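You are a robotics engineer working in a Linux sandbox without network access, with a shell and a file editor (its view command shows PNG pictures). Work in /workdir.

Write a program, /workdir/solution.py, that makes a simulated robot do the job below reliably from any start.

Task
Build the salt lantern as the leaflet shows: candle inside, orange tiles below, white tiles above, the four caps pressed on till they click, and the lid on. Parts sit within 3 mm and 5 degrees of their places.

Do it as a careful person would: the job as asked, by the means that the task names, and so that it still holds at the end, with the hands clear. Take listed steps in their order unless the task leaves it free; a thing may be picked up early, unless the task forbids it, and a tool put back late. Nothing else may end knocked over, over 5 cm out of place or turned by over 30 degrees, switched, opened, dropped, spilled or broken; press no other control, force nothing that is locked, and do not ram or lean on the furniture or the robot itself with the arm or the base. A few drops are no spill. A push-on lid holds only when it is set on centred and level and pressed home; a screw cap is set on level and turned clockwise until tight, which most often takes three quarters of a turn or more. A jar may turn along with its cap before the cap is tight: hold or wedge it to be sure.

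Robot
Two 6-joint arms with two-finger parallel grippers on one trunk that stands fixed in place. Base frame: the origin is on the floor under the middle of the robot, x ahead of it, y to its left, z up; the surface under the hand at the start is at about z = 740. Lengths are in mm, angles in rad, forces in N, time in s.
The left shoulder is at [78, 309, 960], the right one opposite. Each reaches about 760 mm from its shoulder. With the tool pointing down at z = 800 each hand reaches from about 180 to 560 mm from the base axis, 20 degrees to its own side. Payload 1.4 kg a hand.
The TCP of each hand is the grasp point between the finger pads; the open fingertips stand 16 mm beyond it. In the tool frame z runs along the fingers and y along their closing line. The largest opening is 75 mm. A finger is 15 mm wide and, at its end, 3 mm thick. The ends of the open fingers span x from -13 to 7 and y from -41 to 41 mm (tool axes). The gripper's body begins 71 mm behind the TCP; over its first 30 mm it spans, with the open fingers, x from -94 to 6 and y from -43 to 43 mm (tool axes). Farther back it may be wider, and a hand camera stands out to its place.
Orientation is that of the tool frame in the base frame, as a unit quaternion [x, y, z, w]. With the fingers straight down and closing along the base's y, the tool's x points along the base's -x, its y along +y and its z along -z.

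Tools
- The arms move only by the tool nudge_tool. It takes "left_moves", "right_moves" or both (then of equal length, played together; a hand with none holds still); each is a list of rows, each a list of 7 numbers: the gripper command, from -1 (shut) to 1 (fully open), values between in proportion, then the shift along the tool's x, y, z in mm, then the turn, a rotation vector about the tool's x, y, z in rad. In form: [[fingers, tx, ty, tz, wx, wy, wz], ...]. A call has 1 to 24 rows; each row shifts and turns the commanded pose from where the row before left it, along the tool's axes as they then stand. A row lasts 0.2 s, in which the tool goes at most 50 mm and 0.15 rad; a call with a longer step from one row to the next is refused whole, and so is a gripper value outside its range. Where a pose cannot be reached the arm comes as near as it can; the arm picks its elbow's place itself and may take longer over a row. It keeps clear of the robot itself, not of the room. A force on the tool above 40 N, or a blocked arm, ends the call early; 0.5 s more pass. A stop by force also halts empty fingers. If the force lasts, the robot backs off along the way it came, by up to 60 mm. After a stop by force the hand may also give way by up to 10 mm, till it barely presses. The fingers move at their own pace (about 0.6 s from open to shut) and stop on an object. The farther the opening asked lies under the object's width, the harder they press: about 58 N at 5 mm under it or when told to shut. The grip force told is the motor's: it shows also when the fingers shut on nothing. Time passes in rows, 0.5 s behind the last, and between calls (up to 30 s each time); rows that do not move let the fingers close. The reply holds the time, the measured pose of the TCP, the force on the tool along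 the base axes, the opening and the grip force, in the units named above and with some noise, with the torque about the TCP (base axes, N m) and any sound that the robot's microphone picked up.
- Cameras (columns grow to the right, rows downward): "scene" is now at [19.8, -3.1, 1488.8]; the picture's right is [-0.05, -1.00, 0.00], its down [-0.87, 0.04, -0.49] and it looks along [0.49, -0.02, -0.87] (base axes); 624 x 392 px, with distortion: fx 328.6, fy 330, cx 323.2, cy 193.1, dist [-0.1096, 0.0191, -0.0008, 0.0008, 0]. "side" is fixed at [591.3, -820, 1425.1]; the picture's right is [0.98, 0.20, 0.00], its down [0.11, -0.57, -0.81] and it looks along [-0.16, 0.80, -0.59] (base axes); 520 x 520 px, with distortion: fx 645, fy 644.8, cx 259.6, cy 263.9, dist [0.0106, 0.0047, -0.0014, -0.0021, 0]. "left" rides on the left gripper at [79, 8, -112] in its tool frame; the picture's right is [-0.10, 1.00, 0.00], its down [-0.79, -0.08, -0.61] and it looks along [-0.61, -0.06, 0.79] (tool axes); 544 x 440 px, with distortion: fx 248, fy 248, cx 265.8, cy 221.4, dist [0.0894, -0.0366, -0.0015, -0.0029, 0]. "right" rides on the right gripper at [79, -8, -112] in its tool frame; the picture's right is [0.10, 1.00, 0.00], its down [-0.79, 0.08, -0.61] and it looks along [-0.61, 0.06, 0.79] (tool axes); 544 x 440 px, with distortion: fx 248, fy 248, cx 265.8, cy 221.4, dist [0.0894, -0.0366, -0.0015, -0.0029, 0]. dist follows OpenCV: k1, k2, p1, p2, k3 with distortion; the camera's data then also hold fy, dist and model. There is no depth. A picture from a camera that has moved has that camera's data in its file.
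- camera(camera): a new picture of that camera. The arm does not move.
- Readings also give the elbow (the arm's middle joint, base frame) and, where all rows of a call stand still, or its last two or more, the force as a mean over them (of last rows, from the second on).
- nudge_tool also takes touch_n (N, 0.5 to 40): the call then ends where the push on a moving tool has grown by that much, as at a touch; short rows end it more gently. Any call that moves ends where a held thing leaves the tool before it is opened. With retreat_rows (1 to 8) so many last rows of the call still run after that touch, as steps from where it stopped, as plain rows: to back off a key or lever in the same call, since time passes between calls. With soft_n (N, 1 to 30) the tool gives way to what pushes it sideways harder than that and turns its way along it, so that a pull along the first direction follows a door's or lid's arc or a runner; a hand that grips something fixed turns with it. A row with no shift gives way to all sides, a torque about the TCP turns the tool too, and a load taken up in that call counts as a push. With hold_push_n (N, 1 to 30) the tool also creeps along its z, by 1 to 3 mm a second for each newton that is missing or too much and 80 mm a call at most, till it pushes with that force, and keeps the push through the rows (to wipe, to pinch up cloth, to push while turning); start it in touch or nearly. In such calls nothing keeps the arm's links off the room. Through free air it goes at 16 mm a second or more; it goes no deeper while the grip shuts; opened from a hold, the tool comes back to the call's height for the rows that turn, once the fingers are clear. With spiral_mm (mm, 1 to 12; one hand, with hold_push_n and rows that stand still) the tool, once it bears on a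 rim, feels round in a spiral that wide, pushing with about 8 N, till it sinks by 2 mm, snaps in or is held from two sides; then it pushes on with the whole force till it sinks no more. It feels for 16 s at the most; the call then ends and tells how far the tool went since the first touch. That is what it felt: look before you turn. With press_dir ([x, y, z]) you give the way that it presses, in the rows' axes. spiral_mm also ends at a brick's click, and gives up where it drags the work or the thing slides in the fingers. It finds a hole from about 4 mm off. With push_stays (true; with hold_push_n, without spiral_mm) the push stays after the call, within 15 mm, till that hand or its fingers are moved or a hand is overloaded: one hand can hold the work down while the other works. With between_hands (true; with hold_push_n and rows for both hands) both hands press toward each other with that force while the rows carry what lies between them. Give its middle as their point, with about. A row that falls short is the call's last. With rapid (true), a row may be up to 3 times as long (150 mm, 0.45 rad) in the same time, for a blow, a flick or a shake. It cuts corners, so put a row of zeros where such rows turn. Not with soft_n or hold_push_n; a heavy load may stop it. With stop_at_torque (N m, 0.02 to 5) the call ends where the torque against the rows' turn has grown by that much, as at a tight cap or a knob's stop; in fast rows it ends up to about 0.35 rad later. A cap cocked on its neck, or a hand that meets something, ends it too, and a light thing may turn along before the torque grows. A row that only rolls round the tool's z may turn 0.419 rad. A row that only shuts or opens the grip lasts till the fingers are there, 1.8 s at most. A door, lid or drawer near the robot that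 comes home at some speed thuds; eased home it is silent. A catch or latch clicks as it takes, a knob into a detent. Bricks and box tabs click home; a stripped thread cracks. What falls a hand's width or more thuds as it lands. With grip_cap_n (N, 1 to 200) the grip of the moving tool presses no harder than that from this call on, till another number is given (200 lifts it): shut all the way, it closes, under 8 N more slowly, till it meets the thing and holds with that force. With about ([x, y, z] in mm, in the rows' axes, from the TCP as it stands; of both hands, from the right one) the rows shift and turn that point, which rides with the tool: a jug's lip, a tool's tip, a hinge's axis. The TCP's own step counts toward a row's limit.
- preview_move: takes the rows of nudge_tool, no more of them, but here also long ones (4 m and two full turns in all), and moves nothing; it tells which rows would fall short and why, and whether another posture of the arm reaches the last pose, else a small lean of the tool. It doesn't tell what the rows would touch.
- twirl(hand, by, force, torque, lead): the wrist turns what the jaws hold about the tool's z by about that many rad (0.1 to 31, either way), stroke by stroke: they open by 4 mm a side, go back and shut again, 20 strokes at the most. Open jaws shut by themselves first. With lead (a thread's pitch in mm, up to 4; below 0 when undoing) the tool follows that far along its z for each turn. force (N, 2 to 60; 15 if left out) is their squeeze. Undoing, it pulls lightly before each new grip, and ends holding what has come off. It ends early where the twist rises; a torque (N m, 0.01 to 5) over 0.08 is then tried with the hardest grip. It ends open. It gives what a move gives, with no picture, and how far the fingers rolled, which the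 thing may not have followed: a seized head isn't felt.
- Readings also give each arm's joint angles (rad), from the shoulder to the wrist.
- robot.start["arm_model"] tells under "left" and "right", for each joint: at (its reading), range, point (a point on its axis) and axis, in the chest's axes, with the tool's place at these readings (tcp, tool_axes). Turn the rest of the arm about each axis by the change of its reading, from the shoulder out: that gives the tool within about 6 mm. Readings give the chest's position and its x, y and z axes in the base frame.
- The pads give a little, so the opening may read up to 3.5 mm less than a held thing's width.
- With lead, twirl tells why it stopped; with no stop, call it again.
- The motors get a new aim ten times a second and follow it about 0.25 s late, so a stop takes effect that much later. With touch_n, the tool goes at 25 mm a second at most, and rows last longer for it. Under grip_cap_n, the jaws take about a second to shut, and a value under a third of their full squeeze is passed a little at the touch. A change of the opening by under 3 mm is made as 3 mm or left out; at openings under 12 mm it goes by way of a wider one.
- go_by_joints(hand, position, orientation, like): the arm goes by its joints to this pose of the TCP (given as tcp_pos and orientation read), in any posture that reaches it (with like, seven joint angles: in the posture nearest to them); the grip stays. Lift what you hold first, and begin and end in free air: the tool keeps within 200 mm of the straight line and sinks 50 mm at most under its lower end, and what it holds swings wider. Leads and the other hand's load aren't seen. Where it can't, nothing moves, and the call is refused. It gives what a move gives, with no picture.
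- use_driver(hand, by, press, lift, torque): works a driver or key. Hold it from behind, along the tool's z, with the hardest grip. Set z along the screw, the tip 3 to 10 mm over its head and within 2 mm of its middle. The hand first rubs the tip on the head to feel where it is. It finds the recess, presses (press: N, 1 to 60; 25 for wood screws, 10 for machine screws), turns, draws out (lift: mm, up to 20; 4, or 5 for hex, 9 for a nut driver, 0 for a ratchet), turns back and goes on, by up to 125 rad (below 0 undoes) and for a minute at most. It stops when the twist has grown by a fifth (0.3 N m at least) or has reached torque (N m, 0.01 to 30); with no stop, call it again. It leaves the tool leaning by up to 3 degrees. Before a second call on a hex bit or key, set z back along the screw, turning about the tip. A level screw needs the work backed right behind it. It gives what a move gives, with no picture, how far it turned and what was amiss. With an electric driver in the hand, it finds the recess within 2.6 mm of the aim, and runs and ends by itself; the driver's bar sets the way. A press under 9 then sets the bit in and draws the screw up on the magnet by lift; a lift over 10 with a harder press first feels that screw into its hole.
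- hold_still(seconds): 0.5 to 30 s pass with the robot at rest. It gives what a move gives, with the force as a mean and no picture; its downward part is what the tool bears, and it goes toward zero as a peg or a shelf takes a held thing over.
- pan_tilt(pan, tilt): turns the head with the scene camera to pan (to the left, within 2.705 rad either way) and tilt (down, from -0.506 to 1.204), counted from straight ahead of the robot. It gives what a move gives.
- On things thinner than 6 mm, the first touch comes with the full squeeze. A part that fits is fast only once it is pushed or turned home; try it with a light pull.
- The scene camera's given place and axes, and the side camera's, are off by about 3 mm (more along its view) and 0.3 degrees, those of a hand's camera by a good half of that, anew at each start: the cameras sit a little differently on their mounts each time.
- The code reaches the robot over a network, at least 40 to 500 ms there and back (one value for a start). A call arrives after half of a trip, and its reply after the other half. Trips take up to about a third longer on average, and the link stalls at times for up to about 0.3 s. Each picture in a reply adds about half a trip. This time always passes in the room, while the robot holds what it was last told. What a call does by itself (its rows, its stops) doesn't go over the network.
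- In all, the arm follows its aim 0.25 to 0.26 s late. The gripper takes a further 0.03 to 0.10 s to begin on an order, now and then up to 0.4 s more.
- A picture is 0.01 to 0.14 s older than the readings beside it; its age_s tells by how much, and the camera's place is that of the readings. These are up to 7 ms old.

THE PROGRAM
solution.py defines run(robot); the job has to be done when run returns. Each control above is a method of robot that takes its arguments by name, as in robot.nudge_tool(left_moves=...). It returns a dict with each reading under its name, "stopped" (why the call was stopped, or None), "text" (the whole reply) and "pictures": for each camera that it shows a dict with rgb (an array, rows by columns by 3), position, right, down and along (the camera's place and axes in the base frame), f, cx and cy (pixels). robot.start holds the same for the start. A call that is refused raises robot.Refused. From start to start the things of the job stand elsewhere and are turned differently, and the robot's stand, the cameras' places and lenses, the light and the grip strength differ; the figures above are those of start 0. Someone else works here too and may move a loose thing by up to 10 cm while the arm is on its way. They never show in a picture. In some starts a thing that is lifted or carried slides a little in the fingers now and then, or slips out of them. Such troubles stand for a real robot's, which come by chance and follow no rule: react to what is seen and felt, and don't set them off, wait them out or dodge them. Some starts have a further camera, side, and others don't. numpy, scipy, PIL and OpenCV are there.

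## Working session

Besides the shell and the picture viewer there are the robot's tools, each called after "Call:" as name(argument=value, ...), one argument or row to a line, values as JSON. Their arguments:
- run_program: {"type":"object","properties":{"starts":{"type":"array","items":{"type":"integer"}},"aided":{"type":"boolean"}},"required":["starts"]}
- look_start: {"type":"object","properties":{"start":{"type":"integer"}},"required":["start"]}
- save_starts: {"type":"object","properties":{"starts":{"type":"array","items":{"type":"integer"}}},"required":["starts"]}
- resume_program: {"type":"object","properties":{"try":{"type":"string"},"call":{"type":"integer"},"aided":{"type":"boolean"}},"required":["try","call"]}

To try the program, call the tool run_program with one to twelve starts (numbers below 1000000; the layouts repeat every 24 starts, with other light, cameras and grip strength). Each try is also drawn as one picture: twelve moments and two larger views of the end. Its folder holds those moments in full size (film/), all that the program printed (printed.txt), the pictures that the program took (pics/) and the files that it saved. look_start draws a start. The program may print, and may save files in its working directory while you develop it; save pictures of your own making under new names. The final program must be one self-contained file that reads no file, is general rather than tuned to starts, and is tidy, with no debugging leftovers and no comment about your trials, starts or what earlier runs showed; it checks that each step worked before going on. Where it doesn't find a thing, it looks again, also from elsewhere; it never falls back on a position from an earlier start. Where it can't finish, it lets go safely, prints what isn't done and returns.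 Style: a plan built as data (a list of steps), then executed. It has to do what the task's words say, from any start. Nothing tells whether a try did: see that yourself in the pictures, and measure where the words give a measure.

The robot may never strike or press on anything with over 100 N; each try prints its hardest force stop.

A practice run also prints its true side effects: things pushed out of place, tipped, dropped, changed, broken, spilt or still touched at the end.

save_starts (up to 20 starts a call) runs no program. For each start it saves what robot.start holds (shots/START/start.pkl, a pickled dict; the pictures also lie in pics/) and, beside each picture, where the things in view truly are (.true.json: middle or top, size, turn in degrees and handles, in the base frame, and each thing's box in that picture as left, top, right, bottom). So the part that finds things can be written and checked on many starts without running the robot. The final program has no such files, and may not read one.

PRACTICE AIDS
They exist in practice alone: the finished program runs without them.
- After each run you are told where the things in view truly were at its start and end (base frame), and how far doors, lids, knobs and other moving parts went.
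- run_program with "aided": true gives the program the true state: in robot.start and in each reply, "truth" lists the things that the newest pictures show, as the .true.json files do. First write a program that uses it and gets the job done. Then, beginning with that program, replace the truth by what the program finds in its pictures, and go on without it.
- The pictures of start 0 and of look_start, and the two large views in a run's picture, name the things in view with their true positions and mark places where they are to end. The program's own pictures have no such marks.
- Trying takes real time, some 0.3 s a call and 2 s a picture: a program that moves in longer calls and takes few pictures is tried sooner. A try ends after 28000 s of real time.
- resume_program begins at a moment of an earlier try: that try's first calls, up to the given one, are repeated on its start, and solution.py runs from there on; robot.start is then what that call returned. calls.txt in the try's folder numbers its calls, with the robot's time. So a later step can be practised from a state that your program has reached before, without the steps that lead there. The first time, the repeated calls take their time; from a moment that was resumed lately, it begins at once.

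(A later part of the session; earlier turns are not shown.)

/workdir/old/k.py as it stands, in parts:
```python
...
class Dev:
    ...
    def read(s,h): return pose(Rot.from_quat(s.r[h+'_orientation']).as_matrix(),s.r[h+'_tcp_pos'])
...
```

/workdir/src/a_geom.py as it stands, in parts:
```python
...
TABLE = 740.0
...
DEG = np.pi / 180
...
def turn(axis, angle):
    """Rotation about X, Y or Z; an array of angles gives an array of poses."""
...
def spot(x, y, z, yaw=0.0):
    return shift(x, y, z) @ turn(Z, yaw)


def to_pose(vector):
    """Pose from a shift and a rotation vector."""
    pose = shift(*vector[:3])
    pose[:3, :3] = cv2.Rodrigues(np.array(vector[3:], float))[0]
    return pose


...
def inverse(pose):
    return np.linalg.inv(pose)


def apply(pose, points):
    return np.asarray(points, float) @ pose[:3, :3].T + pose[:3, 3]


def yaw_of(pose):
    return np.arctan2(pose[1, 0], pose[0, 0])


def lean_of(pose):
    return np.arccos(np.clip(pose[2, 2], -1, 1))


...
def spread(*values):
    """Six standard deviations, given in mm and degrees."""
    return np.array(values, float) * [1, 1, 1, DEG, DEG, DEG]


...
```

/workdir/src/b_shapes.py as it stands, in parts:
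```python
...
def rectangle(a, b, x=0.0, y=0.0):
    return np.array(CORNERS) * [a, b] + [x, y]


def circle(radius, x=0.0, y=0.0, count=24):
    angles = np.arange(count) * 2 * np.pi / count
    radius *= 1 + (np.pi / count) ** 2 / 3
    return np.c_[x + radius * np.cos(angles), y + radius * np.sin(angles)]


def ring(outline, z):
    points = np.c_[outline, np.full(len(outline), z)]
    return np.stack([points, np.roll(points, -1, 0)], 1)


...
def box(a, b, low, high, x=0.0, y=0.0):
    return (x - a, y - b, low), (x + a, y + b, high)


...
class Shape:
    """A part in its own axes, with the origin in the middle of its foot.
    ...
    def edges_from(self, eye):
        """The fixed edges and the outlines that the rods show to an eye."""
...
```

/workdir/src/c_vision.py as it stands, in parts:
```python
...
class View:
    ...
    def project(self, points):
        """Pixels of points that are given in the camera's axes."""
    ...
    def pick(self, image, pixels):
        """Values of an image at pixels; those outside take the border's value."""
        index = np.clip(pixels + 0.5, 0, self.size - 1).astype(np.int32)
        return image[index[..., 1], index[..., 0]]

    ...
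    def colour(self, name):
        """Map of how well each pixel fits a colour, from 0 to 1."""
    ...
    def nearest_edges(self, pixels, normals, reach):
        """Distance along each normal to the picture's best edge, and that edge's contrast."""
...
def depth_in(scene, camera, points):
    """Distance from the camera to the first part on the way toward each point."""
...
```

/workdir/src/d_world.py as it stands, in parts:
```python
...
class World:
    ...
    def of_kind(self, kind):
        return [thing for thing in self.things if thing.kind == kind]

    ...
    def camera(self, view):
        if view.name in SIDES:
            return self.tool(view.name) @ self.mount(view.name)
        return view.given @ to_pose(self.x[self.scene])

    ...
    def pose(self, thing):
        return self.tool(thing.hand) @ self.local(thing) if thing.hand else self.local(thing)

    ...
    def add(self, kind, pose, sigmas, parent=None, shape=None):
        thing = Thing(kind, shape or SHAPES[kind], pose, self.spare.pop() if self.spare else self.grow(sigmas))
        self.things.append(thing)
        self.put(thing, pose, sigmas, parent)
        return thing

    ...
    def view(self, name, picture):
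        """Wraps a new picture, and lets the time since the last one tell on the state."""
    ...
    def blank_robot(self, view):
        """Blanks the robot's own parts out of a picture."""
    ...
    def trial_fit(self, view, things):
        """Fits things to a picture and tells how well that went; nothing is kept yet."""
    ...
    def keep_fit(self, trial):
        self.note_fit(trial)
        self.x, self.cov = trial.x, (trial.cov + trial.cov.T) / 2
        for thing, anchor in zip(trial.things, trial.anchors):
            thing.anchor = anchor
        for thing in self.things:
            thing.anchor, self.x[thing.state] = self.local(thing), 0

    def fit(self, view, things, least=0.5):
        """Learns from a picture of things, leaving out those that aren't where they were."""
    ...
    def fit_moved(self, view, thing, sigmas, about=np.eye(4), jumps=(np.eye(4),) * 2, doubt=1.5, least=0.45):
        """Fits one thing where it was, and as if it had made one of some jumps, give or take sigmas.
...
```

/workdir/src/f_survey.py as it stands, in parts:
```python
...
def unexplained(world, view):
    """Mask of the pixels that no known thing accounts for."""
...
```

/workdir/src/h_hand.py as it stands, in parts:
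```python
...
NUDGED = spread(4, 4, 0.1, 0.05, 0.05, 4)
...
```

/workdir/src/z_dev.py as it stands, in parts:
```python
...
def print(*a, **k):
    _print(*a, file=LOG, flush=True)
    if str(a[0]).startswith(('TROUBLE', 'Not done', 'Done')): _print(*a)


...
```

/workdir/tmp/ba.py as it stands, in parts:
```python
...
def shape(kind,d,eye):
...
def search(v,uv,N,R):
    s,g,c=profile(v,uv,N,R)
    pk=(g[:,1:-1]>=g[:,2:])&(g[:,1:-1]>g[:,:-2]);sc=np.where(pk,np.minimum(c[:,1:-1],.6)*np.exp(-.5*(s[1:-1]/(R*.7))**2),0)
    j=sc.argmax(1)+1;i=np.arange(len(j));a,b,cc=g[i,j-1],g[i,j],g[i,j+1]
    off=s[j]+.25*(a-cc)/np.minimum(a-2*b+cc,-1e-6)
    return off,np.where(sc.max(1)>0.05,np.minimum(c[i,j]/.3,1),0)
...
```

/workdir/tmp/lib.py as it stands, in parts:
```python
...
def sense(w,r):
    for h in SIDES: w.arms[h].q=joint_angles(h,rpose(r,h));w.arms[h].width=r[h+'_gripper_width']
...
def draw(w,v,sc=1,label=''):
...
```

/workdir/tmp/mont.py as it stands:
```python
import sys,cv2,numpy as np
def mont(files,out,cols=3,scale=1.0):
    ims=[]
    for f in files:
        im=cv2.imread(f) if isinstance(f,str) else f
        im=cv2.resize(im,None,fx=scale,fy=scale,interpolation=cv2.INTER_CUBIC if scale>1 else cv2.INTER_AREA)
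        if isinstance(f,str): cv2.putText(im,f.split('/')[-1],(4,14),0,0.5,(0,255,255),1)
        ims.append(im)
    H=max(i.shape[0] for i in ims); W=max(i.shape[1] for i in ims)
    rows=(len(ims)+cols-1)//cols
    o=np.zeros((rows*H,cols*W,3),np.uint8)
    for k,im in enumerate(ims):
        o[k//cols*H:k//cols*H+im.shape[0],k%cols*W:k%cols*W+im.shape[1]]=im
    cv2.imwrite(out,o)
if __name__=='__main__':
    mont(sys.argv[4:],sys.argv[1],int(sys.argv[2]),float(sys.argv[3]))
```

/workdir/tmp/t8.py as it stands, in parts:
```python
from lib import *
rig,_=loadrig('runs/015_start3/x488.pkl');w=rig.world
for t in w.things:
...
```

```bash
cd /workdir && cat > tmp/ld.py <<'E'
from lib import *
from PIL import Image
def loadview(run,n):
    f=glob.glob('/workdir/runs/%s/w%03d_*.pkl'%(run,n))[0];cam=f[:-4].split('_')[-1]
    w,room=pickle.load(open(f,'rb'))
    ps=sorted([p for p in glob.glob('/workdir/runs/%s/pics/*.png'%run) if not p.split('/')[-1].startswith('000')],key=lambda p:int(p.split('/')[-1].split('_')[0]))
    p=ps[n-1];assert cam in p,(p,cam)
    j=json.load(open(p[:-4]+'.json'));j['rgb']=np.array(Image.open(p).convert('RGB'))
    return w,room,cam,j
def mkview(run,n):
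    w,room,cam,j=loadview(run,n);v=w.view(cam,j);w.blank_robot(v);return w,v
def truth(run,n): return json.load(open('/workdir/runs/%s/t%03d.json'%(run,n)))
def crop(w,v,t,sc,half=70,ov=True):
    c=v.project(apply(inverse(w.camera(v))@w.pose(t),t.shape.centre))*sc
    im=draw(w,v,sc) if ov else cv2.resize((255*(v.rgb[...,::-1]/255.)**.75).astype(np.uint8),None,fx=sc,fy=sc,interpolation=cv2.INTER_CUBIC)
    return cv2.getRectSubPix(im,(int(2*half*sc),int(1.4*half*sc)),tuple(map(float,c)))
E
cat > tmp/t9.py <<'E'
from ld import *
ims=[]
for run,n in [('015_start7',156),('015_start11',None),('015_start2',None)]:
    if n is None:
        import re
        L=open('runs/%s/log.txt'%run).read().split('== take lid')[1];n=int(re.findall(r'v(\d+) ',L)[1])
    w,v=mkview(run,n);lid=w.of_kind('lid')[0];w.fit_moved(v,lid,NUDGED);print(run,n,lid.fit)
    ims.append(np.hstack([crop(w,v,lid,4,85,False),crop(w,v,lid,4,85)]))
cv2.imwrite('tmp/m.png',np.vstack(ims))
E
python3 tmp/t9.py
```

```text
015_start7 156 0.5432960893854736
015_start11 153 0.7820299500831942
015_start2 144 0.910569105691057
```

View /workdir/tmp/m.png

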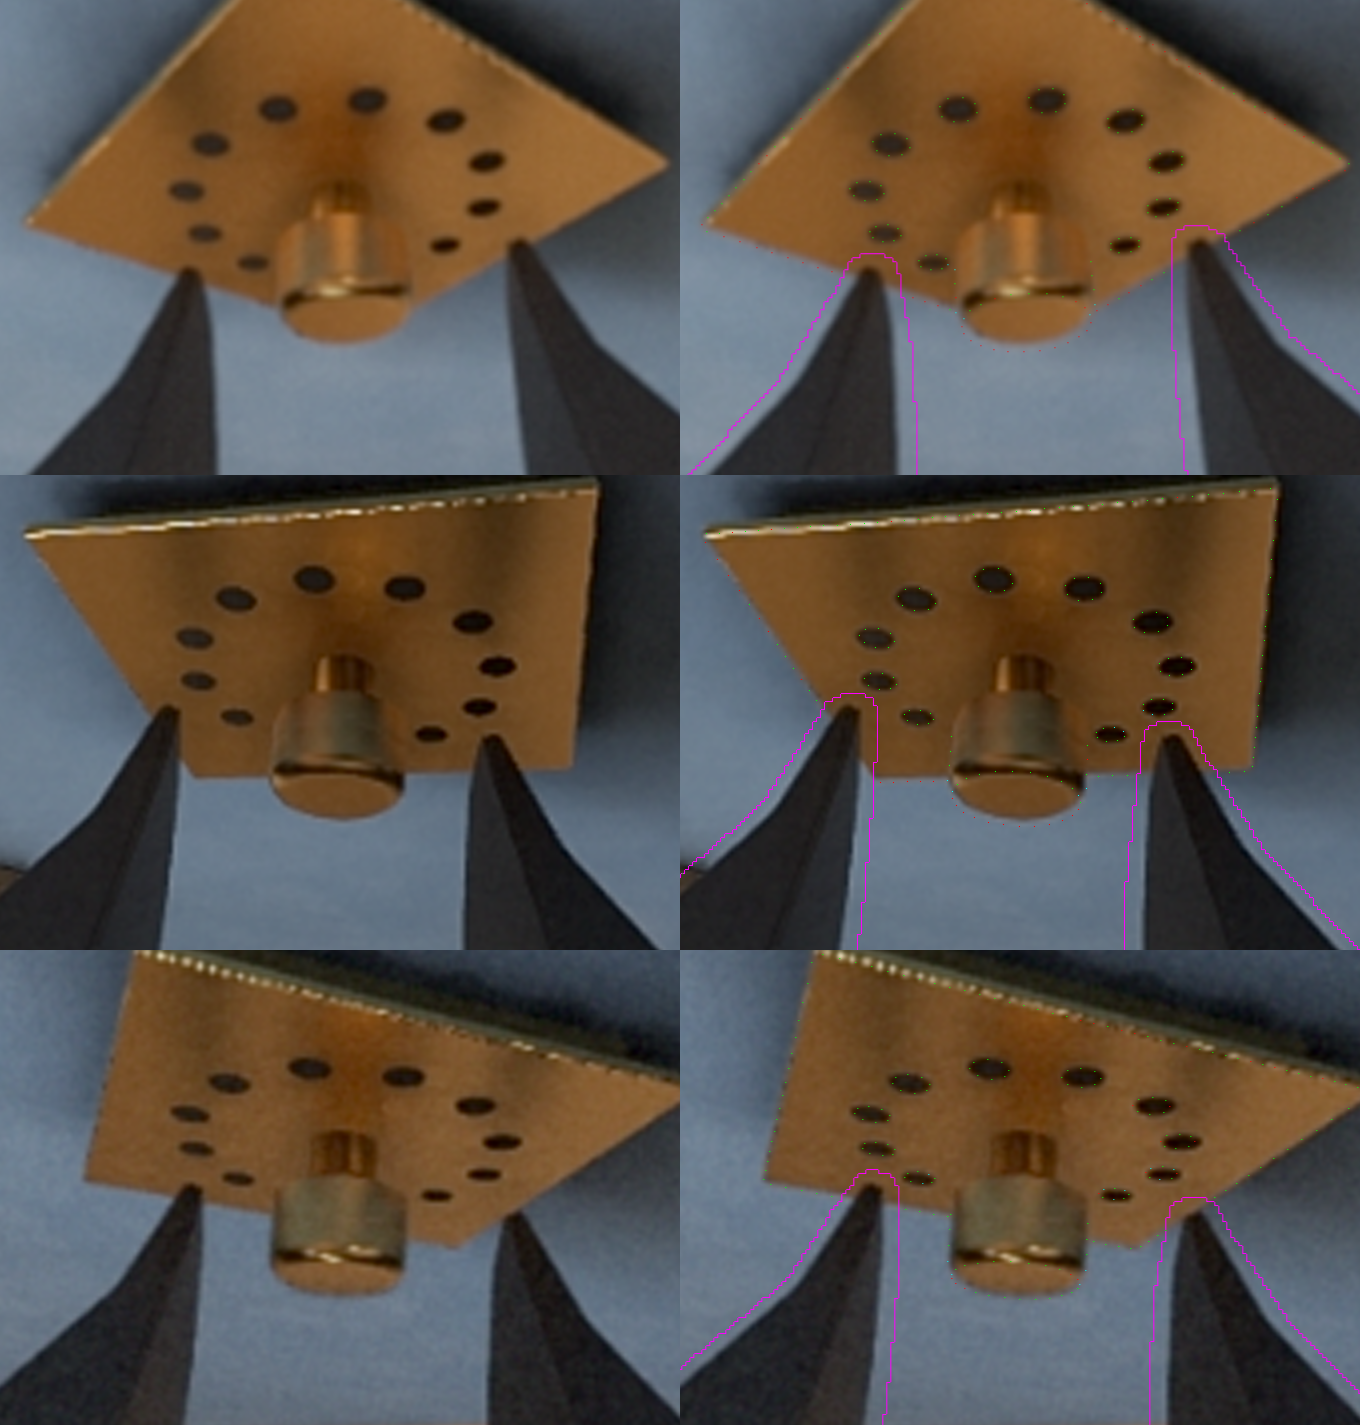

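```bash
cd /workdir && cat > tmp/t10.py <<'E'
from ld import *
import re
print([t for t in truth('015_start2',144) if 'lid' in t['name']])
views=[]
for run in ['015_start7','015_start11','015_start2','015_start3']:
    L=open('runs/%s/log.txt'%run).read().split('== take lid')[1]
    for n in map(int,re.findall(r'v(\d+) (?:left|right)',L)):
        w,v=mkview(run,n);lid=w.of_kind('lid')[0];w.fit(v,[t for t in w.things if not t.hand and t is not lid]);w.fit_moved(v,lid,spread(1,1,1,1,1,1),least=.2)
        views.append([v,inverse(w.camera(v))@w.pose(lid),run,n])
print(len(views))
names='a ztop R r zdot kr kz kR zbot'.split();P=np.array([34.9,7.4,22.1,2.54,7.4,9.3,28.4,10,4.5])
def shape(P):
    a,zt,R,r,zd,kr,kz,kR,zb=P
    dots=[ring(circle(r,x,y,8),zd) for x,y in circle(R,count=12)]
    return Shape('brass',[ring(rectangle(a,a),zt),ring(circle(kr),kz),ring(rectangle(a,a),zb)]+dots,[box(a,a,zb,zt)],[(0,0,kR,17,kz-.2)])
def pts(P,T,e,f):
    E=shape(P).edges_from(inverse(T)[:3,3]);return apply(T,E[e,0]+(E[e,1]-E[e,0])*f[:,None]),apply(T,E[e,1])-apply(T,E[e,0])
for it in range(7):
    rows=[];b=[];grp=[]
    for k,(v,T,_,_) in enumerate(views):
        S=shape(P);E=S.edges_from(inverse(T)[:3,3]);cnt=np.clip((np.linalg.norm(E[:,1]-E[:,0],axis=1)/2.5).astype(int),1,99)
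        e=np.repeat(np.arange(len(E)),cnt);f=np.concatenate([(np.arange(c)+.5)/c for c in cnt])
        p,run=pts(P,T,e,f);px=v.project(p);keep=(v.pick(v.clear,px)>0)&(depth_in([(S,T)],np.eye(4),p)>np.linalg.norm(p,axis=1)-.5)
        e,f,p,run,px=e[keep],f[keep],p[keep],run[keep],px[keep]
        nr=(v.project(p+run*1e-3)-px)[:,::-1]*[1,-1];nr/=np.linalg.norm(nr,axis=1,keepdims=True)
        o,c=v.nearest_edges(px,nr,2.5);wt=np.sqrt(c)/(1+(o/1.0)**2)
        J=np.zeros((len(e),len(P)+6*len(views)))
        for i in range(len(P)): J[:,i]=((v.project(pts(P+np.eye(len(P))[i]*.01,T,e,f)[0])-px)*nr).sum(1)/.01
        for i in range(6): J[:,len(P)+6*k+i]=((v.project(apply(T@to_pose(np.eye(6)[i]*1e-4)@inverse(T),p))-px)*nr).sum(1)/1e-4
        rows.append(J*wt[:,None]);b.append(o*wt);grp.append(np.c_[np.digitize(e,[4,28,32,128]),o,c])
    A=np.vstack(rows);b=np.concatenate(b);reg=np.r_[1e3,1e3,np.ones(len(P)-2),np.tile([.3,.3,.3,20,20,20],len(views))]
    x=np.linalg.solve(A.T@A+np.diag(reg**2),A.T@b);P=P+x[:len(P)]
    for k,vw in enumerate(views): vw[1]=vw[1]@to_pose(x[len(P)+6*k:][:6])
    g=np.vstack(grp);print(dict(zip(names,P.round(2).tolist())),[round(float(((abs(g[g[:,0]==i,1])<.8)&(g[g[:,0]==i,2]>.15)).mean()),2) for i in range(5)])
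E
python3 tmp/t10.py
```

```text
[{'name': 'brass lantern lid', 'centre': [448.0, 214.0, 755.0], 'size': [70.0, 70.0, 30.0], 'yaw': -53.0, 'tilt': 0, 'foot_top_z': [740.0, 770.0]}]
27
{'a': 34.9, 'ztop': 7.4, 'R': 22.43, 'r': 2.61, 'zdot': 7.81, 'kr': 9.07, 'kz': 28.55, 'kR': 9.88, 'zbot': 4.84} [0.78, 0.45, 0.27, 0.96, 0.82]
{'a': 34.9, 'ztop': 7.4, 'R': 22.47, 'r': 2.62, 'zdot': 7.88, 'kr': 8.86, 'kz': 28.5, 'kR': 9.84, 'zbot': 5.11} [0.95, 0.51, 0.3, 1.0, 0.82]
{'a': 34.9, 'ztop': 7.4, 'R': 22.47, 'r': 2.62, 'zdot': 7.91, 'kr': 8.69, 'kz': 28.45, 'kR': 9.83, 'zbot': 5.41} [0.96, 0.65, 0.35, 1.0, 0.81]
{'a': 34.9, 'ztop': 7.4, 'R': 22.47, 'r': 2.62, 'zdot': 7.92, 'kr': 8.58, 'kz': 28.44, 'kR': 9.83, 'zbot': 5.68} [0.96, 0.67, 0.48, 1.0, 0.8]
{'a': 34.9, 'ztop': 7.4, 'R': 22.47, 'r': 2.62, 'zdot': 7.93, 'kr': 8.5, 'kz': 28.45, 'kR': 9.82, 'zbot': 5.87} [0.97, 0.72, 0.61, 1.0, 0.8]
{'a': 34.9, 'ztop': 7.4, 'R': 22.46, 'r': 2.62, 'zdot': 7.94, 'kr': 8.42, 'kz': 28.45, 'kR': 9.82, 'zbot': 5.97} [0.97, 0.76, 0.68, 1.0, 0.81]
{'a': 34.9, 'ztop': 7.4, 'R': 22.46, 'r': 2.62, 'zdot': 7.95, 'kr': 8.35, 'kz': 28.46, 'kR': 9.82, 'zbot': 6.03} [0.98, 0.78, 0.71, 1.0, 0.83]
```

```bash
cd /workdir && for f in runs/015_*/log.txt; do echo $f $(grep -A1 "heard: snap" $f | grep -o "F \[.*" | sed 's/F \[[^ ]* [^ ]* //;s/\] (0, 0,//' | tr '\n' ' '); done; python3 - <<'E'
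import re,glob
for f in sorted(glob.glob('/workdir/runs/015_*/log.txt')+glob.glob('/workdir/runs/014_*/printed.txt')):
    k=0
    for l in open(f):
        if l.startswith('== take'): k=0
        if '(held)' in l:
            k+=1
            v=[float(x) for x in re.search(r' d\[(.*?)\]',l)[1].split()]
            if v[2]<-2: print(f.split('/')[-2],l.split('(')[0].strip(),'look',k,v)
E
awk '/== take lid/{n++} n==1' runs/015_start2/log.txt | grep creep | tail -5 | cut -c1-130;  awk '/== take lid/{n++} n==1' runs/015_start3/log.txt | grep creep | tail -5 | cut -c1-130; cat tmp/shots.py; python3 - <<'E'
import sys;sys.path.insert(0,'/workdir/tmp')
from lib import *
W=pickle.load(open('/workdir/tmp/worlds.pkl','rb'));print(type(W))
E
```

```text
runs/015_start11/log.txt 14.7 -15) 9.7 -11) 15.5 -19)
runs/015_start2/log.txt 11.9 -11) 13.9 -15) 12.7 -15) 12.8 -15)
runs/015_start3/log.txt 10.5 -11) 14.0 -15) 15.4 -15)
runs/015_start5/log.txt
runs/015_start6/log.txt
runs/015_start7/log.txt 16.1 -19) 14.0 -15) 13.4 -15) 17.5 -19)
runs/015_start8/log.txt
runs/015_start9/log.txt
014_start14 post look 3 [0.5, 0.2, -2.4, 0.1, 0.9, -0.0]
014_start14 white tile look 2 [1.2, -0.2, -4.2, -0.3, -0.9, -0.1]
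015_start2 orange tile look 2 [0.3, 0.4, -8.4, 0.6, -2.1, -0.1]
015_start2 white tile look 3 [1.1, -0.2, -4.0, -0.2, -1.0, -0.3]
015_start3 white tile look 3 [0.5, -0.5, -3.6, -0.4, -0.2, -0.1]
015_start6 candle look 2 [-0.0, 2.0, -15.4, 3.3, 0.5, -0.0]
015_start6 post look 3 [-0.1, -0.4, -2.2, -0.2, 0.6, 0.0]
015_start7 post look 2 [-4.2, -0.9, -20.1, -0.5, 2.8, -0.0]
015_start9 white tile look 3 [3.4, 0.4, -3.3, 0.3, -3.9, 0.0]
    c507 creep err [-0.7 0.8 0.3] miss [-0.7 -0.6 10.3 0.2 -0.1 -0.0] F [0.7 -0.4 0.1] 
    c508 creep err [-1.8 0.7 -0.5] miss [-0.5 -2.0 1.0 -0.3 -0.3 -0.2] F [-0.6 1.3 -1.1] (0, 0, -1.5)
    c509 creep err [0.9 2.3 4.1] miss [-2.5 1.1 2.1 0.5 0.3 -0.0] F [3.0 1.8 -0.4] 
    c510 creep err [1.9 2.1 5.8] miss [-2.3 2.4 0.8 0.9 0.4 -0.3] F [-1.2 -0.4 0.2] 
    c512 creep err [-4.6 1.7 -6.8]  F [0.7 -0.7 0.3] 
    c513 creep err [-0.2 2.7 0.2] miss [-0.4 2.7 1.7 -0.1 0.3 0.1] F [-3.6 3.5 -2.2] (0, 0, -1.5)
    c514 creep err [0.2 0.9 4.7] miss [0.3 0.7 2.7 -0.3 -0.2 0.3] F [-1.1 1.4 -0.8] 
    c515 creep err [0.6 0.0 7.3] miss [0.7 -0.3 2.3 -0.5 -0.3 0.2] F [0.5 0.7 -0.5] 
    c516 creep err [0.3 -0.4 9.9] miss [0.6 -0.9 2.0 -0.9 -0.4 0.1] F [-0.7 0.6 0.3] 
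    c518 creep err [-0.4 1.7 -3.6]  F [-1.4 0.8 -2.3] 
from lib import *
# offline worlds from the saved start pictures
W={}
ims=[]
for k in range(24):
    S=pickle.load(open(f'shots/{k}/start.pkl','rb'))
    rig=Rig(SimpleNamespace(start=S));w=rig.world
    v=w.view('scene',S['pictures']['scene']);w.blank_robot(v)
    t=time.time();discover_missing(w,v);sort_tiles(w,v);rig.room=survey_room(w,v)
    f=lambda t:'%s(%d,%d,%d)'%(t.kind[:3],*w.pose(t)[:2,3],yaw_of(w.pose(t))/DEG) if t.kind not in('cap','candle') else '%s(%d,%d)'%(t.kind[:3],*w.pose(t)[:2,3])
    print(k,' '.join(f(t) for t in w.things if t.kind in STANDING),'leaf',rig.room[3].pose[:2,3].round(),rig.room[3].boxes[0,1,1],'%.0fs'%(time.time()-t))
    for h in SIDES: w.arms[h].q=joint_angles(h,PARKED[h])
    rig.robot=None;rig.reply=None;W[k]=rig
pickle.dump(W,open('tmp/worlds.pkl','wb'))
<class 'dict'>
```

```bash
cd /workdir && python3 - <<'E'
import sys;sys.path.insert(0,'/workdir/tmp')
from ld import *
W=pickle.load(open('/workdir/tmp/worlds.pkl','rb'))
for k,r in W.items():
    w=r.world;f=lambda t:'%s(%d,%d,%d)'%(t.kind[:3],*w.pose(t)[:2,3],yaw_of(w.pose(t))/DEG) if t.kind not in('cap','candle') else '%s(%d,%d)'%(t.kind[:3],*w.pose(t)[:2,3])
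    print(k,' '.join(f(t) for t in w.things if t.kind in('base','cap')),'leaf',r.room[3].pose[:2,3].round(),r.room[3].boxes[0,1,1])
ims=[]
for run,n in [('015_start3',1),('015_start2',1),('015_start9',1),('015_start11',157)]:
    try: w,v=mkview(run,n)
    except Exception as e: print(e);continue
    ims.append(v.rgb[...,::-1])
cv2.imwrite('tmp/m.png',np.vstack([np.hstack(ims[:2]),np.hstack(ims[2:4])]))
E
```

```text
0 bas(486,-46,0) cap(623,-74) cap(247,-140) cap(423,-164) cap(329,-247) leaf [684. -66.] 234.0
1 bas(481,-47,0) cap(296,-243) cap(278,-312) cap(622,-346) cap(621,-32) leaf [ 674. -110.] 270.0
2 bas(534,-109,0) cap(464,-492) cap(598,-494) cap(331,-218) leaf [ 726. -184.] 360.0
3 bas(432,-43,0) cap(246,-312) cap(418,-444) leaf [630. -50.] 278.0
4 bas(476,-94,0) cap(316,-47) cap(436,-564) cap(264,-349) cap(307,-451) leaf [ 649. -158.] 246.0
5 bas(429,-48,0) cap(339,-446) cap(286,-120) cap(663,-193) leaf [610.  46.] 210.0
6 bas(481,-151,0) cap(369,-234) cap(570,-264) cap(401,-283) cap(687,-460) leaf [ 672. -162.] 210.0
7 bas(480,-36,0) cap(300,-8) cap(230,-347) cap(676,-252) leaf [678. -50.] 262.0
8 bas(437,-94,0) cap(323,-158) cap(217,-448) leaf [ 630. -128.] 240.0
9 bas(485,0,0) cap(521,-401) cap(408,-383) cap(322,-241) cap(299,-186) leaf [650. -48.] 256.0
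10 bas(436,1,0) cap(240,-299) cap(435,-402) cap(226,-72) cap(218,-359) leaf [626.  -4.] 248.0
11 bas(433,-151,0) cap(243,-162) cap(579,-372) leaf [ 626. -192.] 252.0
12 bas(483,-40,0) cap(340,-4) cap(449,-424) cap(228,-163) cap(628,-168) leaf [673. -20.] 220.0
13 bas(424,-33,0) cap(537,-117) cap(563,-14) leaf [ 618. -126.] 290.0
14 bas(485,-43,0) cap(326,-468) cap(422,-485) cap(629,-216) cap(575,-306) leaf [ 675. -106.] 218.0
15 bas(477,-48,0) cap(328,-424) cap(691,-337) cap(380,-400) cap(277,-267) leaf [664. -14.] 210.0
16 bas(430,-83,0) cap(223,-95) cap(550,-131) cap(419,-472) leaf [619. -68.] 300.0
17 bas(433,-137,0) cap(592,-174) leaf [ 625. -168.] 264.0
18 bas(470,-149,0) cap(291,-482) cap(322,-373) cap(618,-389) leaf [ 659. -186.] 230.0
19 bas(432,-94,0) cap(286,-438) cap(554,-114) leaf [625. -98.] 226.0
20 bas(480,-87,0) cap(365,-451) cap(356,-199) cap(602,-312) leaf [ 669. -136.] 292.0
21 bas(428,-43,0) cap(217,-373) cap(570,-221) leaf [622. -54.] 222.0
22 bas(428,-144,0) cap(671,-521) cap(614,-299) cap(520,-527) leaf [616. -30.] 210.0
23 bas(431,-97,0) cap(240,-501) cap(470,-207) leaf [609. -72.] 248.0Traceback (most recent call last):
  File "<stdin>", line 12, in <module>
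    return _nx.concatenate(arrs, 1, dtype=dtype, casting=casting)
           ~~~~~~~~~~~~~~~^^^^^^^^^^^^^^^^^^^^^^^^^^^^^^^^^^^^^^^
ValueError: all the input array dimensions except for the concatenation axis must match exactly, but along dimension 0, the array at index 0 has size 392 and the array at index 1 has size 440
```

View /workdir/tmp/m.png

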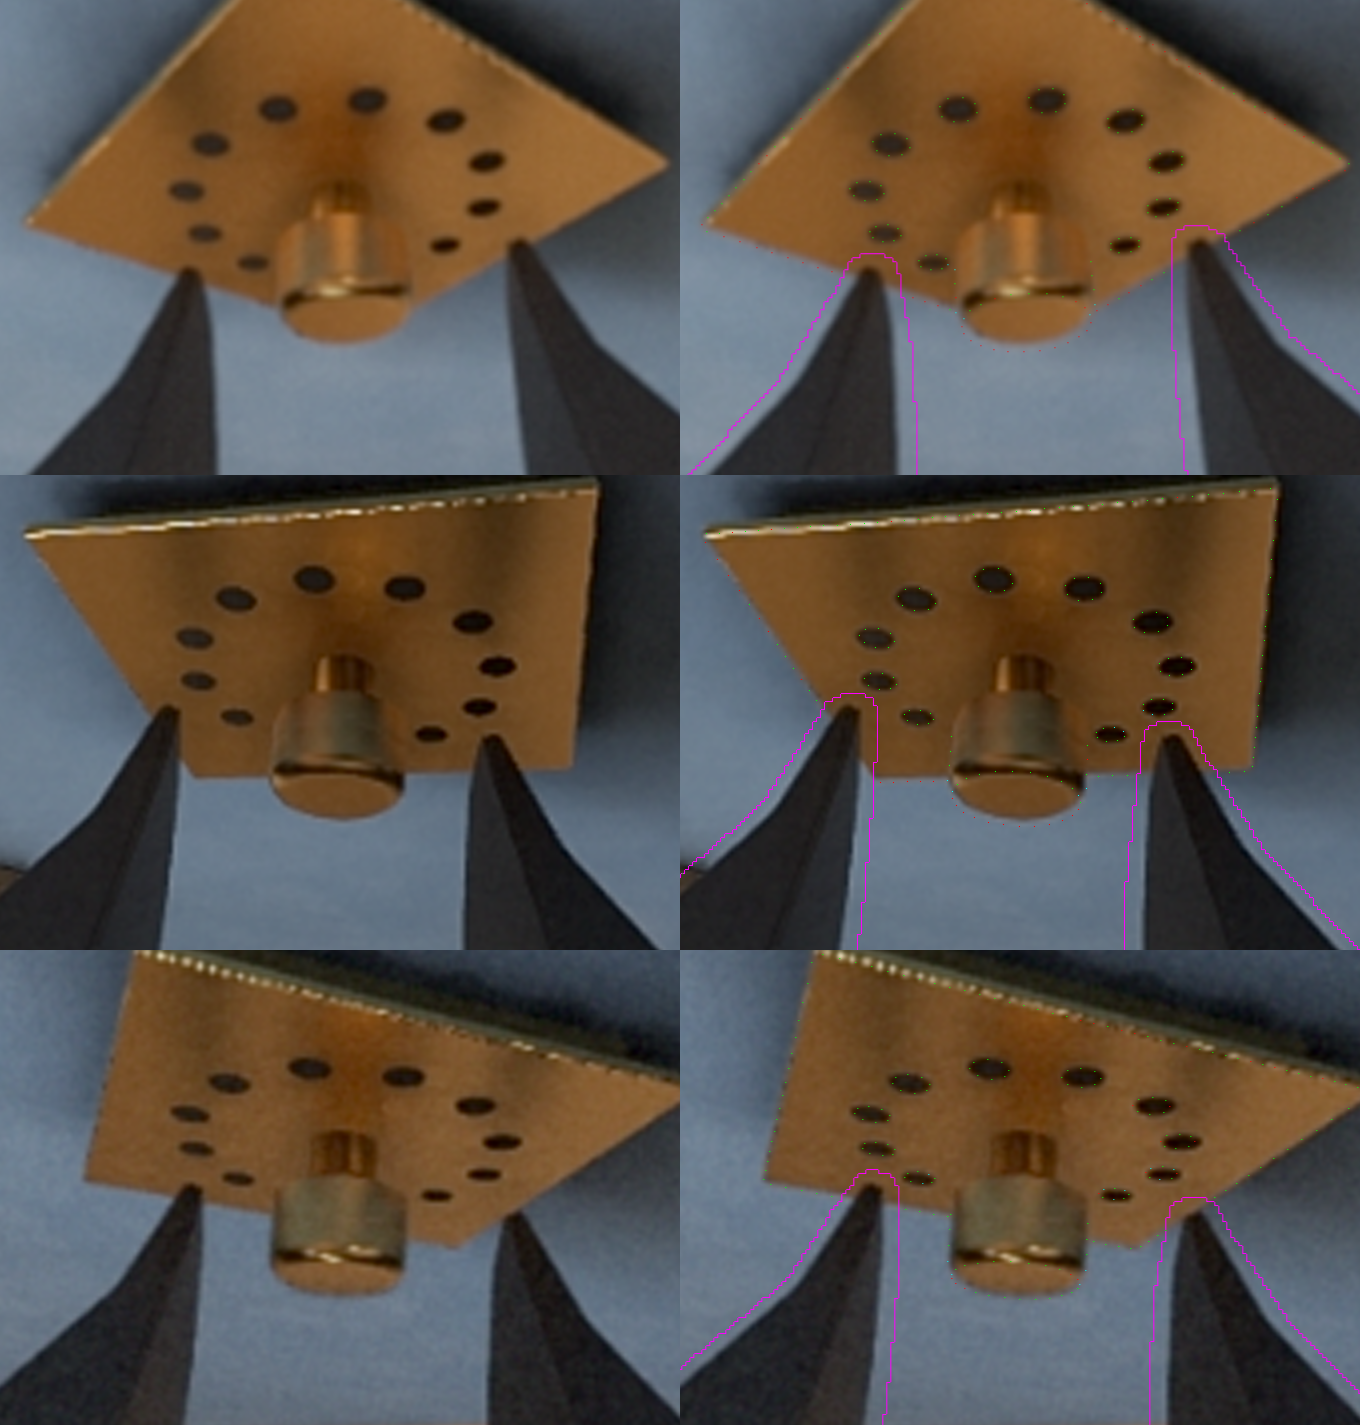

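```bash
cd /workdir && cat > tmp/t11.py <<'E'
from ld import *
ims=[];st=[]
for run in ['015_start3','015_start2','015_start9','015_start11','015_start7','015_start8']:
    fs=sorted(glob.glob('runs/%s/w*_scene.pkl'%run));n=int(fs[0].split('/w')[-1][:3])
    w,room,_,_=loadview(run,3);w0,v=mkview(run,n);cam=inverse(w.camera(v))
    L=room[3].pose
    g=np.moveaxis(np.mgrid[340:-30:-2,350:-350:-2],0,-1);P=np.concatenate([0*g[...,:1],g[...,::-1]],-1)
    im=cv2.remap(v.rgb[...,::-1],v.project(apply(cam@L,P)).astype(np.float32),None,cv2.INTER_CUBIC)
    for y in(-210,210): im[::3,(350-y)//2]=(0,0,255)
    im[170,::3]=(0,0,255);im[(340-297)//2,::3]=(0,0,255);ims.append(im)
    if len(fs)>1 and run[9:] in('3','2','11','7'):
        n=int(fs[-1].split('/w')[-1][:3]);w1,v=mkview(run,n);cam=inverse(w1.camera(v));F=w.pose(w.of_kind('frame')[0])
        g=np.moveaxis(np.mgrid[66:-65.25:-.5,66:-65.25:-.5],0,-1);P=np.concatenate([g,0*g[...,:1]],-1)
        im=cv2.remap(v.rgb[...,::-1],v.project(apply(cam@F,P)).astype(np.float32),None,cv2.INTER_CUBIC)
        im[12::40,::3]=im[::3,12::40]=(0,0,255);st.append(im)
a=np.vstack([np.hstack(ims[:3]),np.hstack(ims[3:])]);b=np.hstack(st);b=np.pad(b,((0,0),(0,max(0,a.shape[1]-b.shape[1])),(0,0)))[:,:a.shape[1]]
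cv2.imwrite('tmp/m.png',np.vstack([a,b]))
E
python3 tmp/t11.py && echo ok
```

```text
ok
```

View /workdir/tmp/m.png

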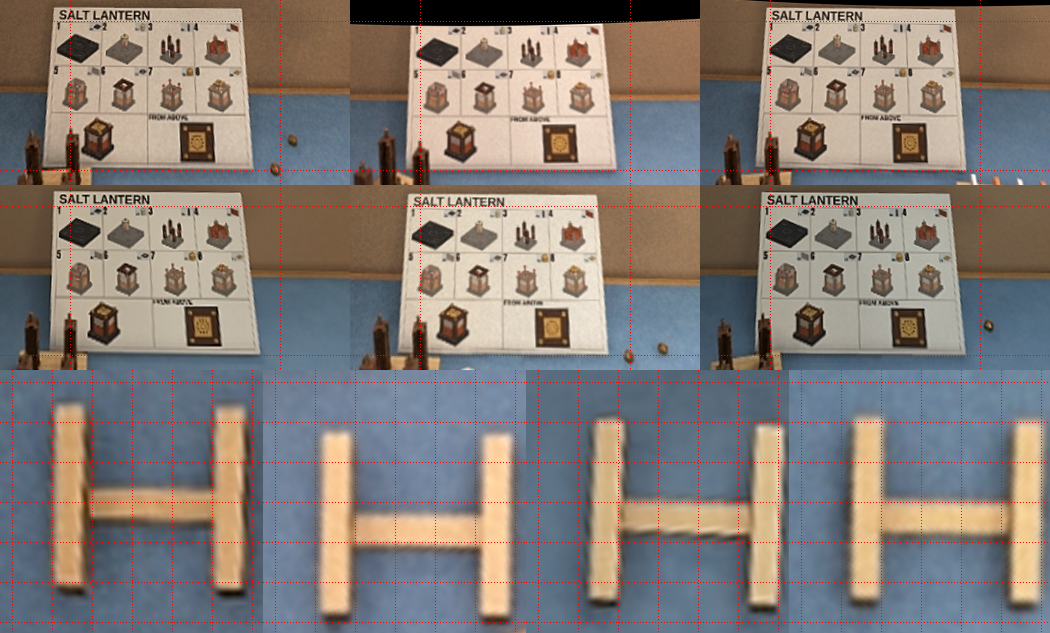

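```bash
cd /workdir && cat > tmp/t12.py <<'E'
from ld import *
def find_leaflet(world, view, lean=28*DEG):
    to_camera = inverse(world.camera(view))
    paper = (1 - 2 * view.colour("mat")) * unexplained(world, view)
    rim = np.array([(0, y, 0, 0, 0, -1) for y in np.linspace(-190, 190, 14)]
                   + [(0, s * 210, z, 0, s, 0) for s in (1, -1) for z in np.linspace(15, 135, 6)], float)
    best = np.array([670, -50, 0])
    for steps, counts, margin in (((8, 8, 0.04), (16, 40, 5), 9), ((2, 2, 0.008), (5, 5, 5), 4)):
        places = best + np.mgrid[tuple(slice(-n, n + 1) for n in counts)].reshape(3, -1).T * steps
        poses = turn(Z, places[:, 2]) @ turn(Y, lean)
        poses[:, :3, 3] = np.c_[places[:, :2], np.full(len(places), TABLE)]
        poses=to_camera@poses
        score = sum(sign * view.pick(paper, view.project((rim[:, :3] - sign * margin * rim[:, 3:]) @ poses[:, :3, :3].transpose(0, 2, 1)
                                                         + poses[:, None, :3, 3])).mean(1) for sign in (1, -1))
        best = places[score > score.max() - 0.03].mean(0)
    return best,score.max()
ims=[]
W=pickle.load(open('tmp/worlds.pkl','rb'))
for k,r in W.items():
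    w=r.world;S=pickle.load(open(f'shots/{k}/start.pkl','rb'));sense(w,S);v=w.view('scene',S['pictures']['scene']);w.blank_robot(v)
    t=time.time();b,s=find_leaflet(w,v)
    sh=Shape('white',[np.array([[(0,-210,0),(0,210,0)],[(0,-210,297),(0,210,297)],[(0,-210,0),(0,-210,297)],[(0,210,0),(0,210,297)]])],[box(1,210,0,297,1.2)])
    th=w.add('leaflet',spot(b[0],b[1],TABLE,b[2])@turn(Y,28*DEG),spread(5,5,.1,.1,3,2),shape=sh);tr=w.trial_fit(v,[th]);w.keep_fit(tr)
    print(k,b,'%.2f'%s,'fit',w.pose(th)[:3,3],'lean %.1f yaw %.1f share %.2f'%(lean_of(w.pose(th))/DEG,yaw_of(w.pose(th))/DEG,tr.share),(b[:2]-w.pose(w.of_kind('base')[0])[:2,3]).round())
E
python3 tmp/t12.py
```

```text
0 [680.   -39.     0.02] 1.55 fit [684.21 -40.29 740.01] lean 28.5 yaw 1.1 share 0.92 [194.   8.]
1 [674.   -52.    -0.01] 1.23 fit [688.09 -48.45 740.01] lean 26.1 yaw -0.2 share 0.89 [194.  -5.]
2 [ 735.85 -231.08    0.17] 0.42 fit [ 734.23 -235.68  740.  ] lean 27.6 yaw 10.4 share 0.39 [ 202. -122.]
3 [630.    -3.    -0.02] 1.12 fit [642.33  -9.39 740.01] lean 26.5 yaw -0.3 share 0.86 [199.  40.]
4 [ 648.   -139.     -0.08] 1.48 fit [ 663.4  -140.43  740.02] lean 26.9 yaw -4.4 share 0.80 [172. -44.]
5 [606.    46.67  -0.03] 1.51 fit [609.78  46.08 740.  ] lean 29.0 yaw -1.8 share 0.92 [177.  95.]
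6 [ 669.33 -156.67   -0.02] 1.64 fit [ 673.15 -158.    740.  ] lean 28.8 yaw -1.0 share 0.86 [188.  -5.]
7 [676.    -2.     0.01] 1.46 fit [679.15  -2.93 740.01] lean 28.3 yaw 1.2 share 0.84 [196.  35.]
8 [628. -94.   0.] 1.56 fit [643.11 -92.82 740.01] lean 26.5 yaw -0.8 share 0.83 [192.   0.]
9 [646.   -10.     0.06] 1.37 fit [646.72  -5.09 740.  ] lean 26.7 yaw 3.1 share 0.65 [161. -10.]
10 [622.5   31.5    0.02] 1.43 fit [626.46  30.26 740.01] lean 28.5 yaw 1.0 share 0.82 [186.  30.]
11 [ 626.   -150.     -0.02] 1.49 fit [ 639.11 -150.83  740.01] lean 26.5 yaw -0.5 share 0.87 [194.   1.]
12 [673.5  -12.75  -0.05] 1.43 fit [676.76 -11.07 740.01] lean 27.6 yaw -3.0 share 0.84 [190.  28.]
13 [617.33 -63.33   0.  ] 0.96 fit [630.85 -64.1  740.01] lean 26.9 yaw 0.1 share 0.93 [194. -30.]
14 [673.   -94.5    0.01] 1.57 fit [675.97 -95.77 740.  ] lean 28.7 yaw 0.6 share 0.89 [187. -51.]
15 [660.   -18.    -0.03] 1.82 fit [663.99 -17.37 740.01] lean 28.7 yaw -2.8 share 0.87 [183.  31.]
16 [619.5  -30.5    0.02] 1.08 fit [621.94 -34.63 740.  ] lean 28.5 yaw 0.8 share 0.85 [189.  53.]
17 [ 624.5 -134.     0. ] 1.41 fit [ 639.06 -135.87  740.01] lean 26.9 yaw -0.4 share 0.87 [193.   3.]
18 [ 658.   -168.8    -0.07] 1.73 fit [ 661.04 -170.15  740.  ] lean 29.1 yaw -3.5 share 0.86 [188. -20.]
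19 [624.   -90.    -0.01] 1.48 fit [636.84 -83.93 740.02] lean 26.8 yaw -1.5 share 0.68 [192.   5.]
20 [665.65 -60.59   0.06] 1.08 fit [675.45 -57.17 740.  ] lean 34.0 yaw 0.2 share 0.64 [186.  27.]
21 [622.   -42.    -0.02] 1.53 fit [624.97 -43.31 740.  ] lean 28.9 yaw -0.8 share 0.84 [193.   2.]
22 [614.   -30.    -0.01] 1.39 fit [618.98 -30.88 740.01] lean 27.7 yaw -1.1 share 1.00 [186. 114.]
23 [610.5  -67.    -0.04] 1.28 fit [624.64 -69.52 740.01] lean 26.1 yaw -2.6 share 0.92 [180.  30.]
```

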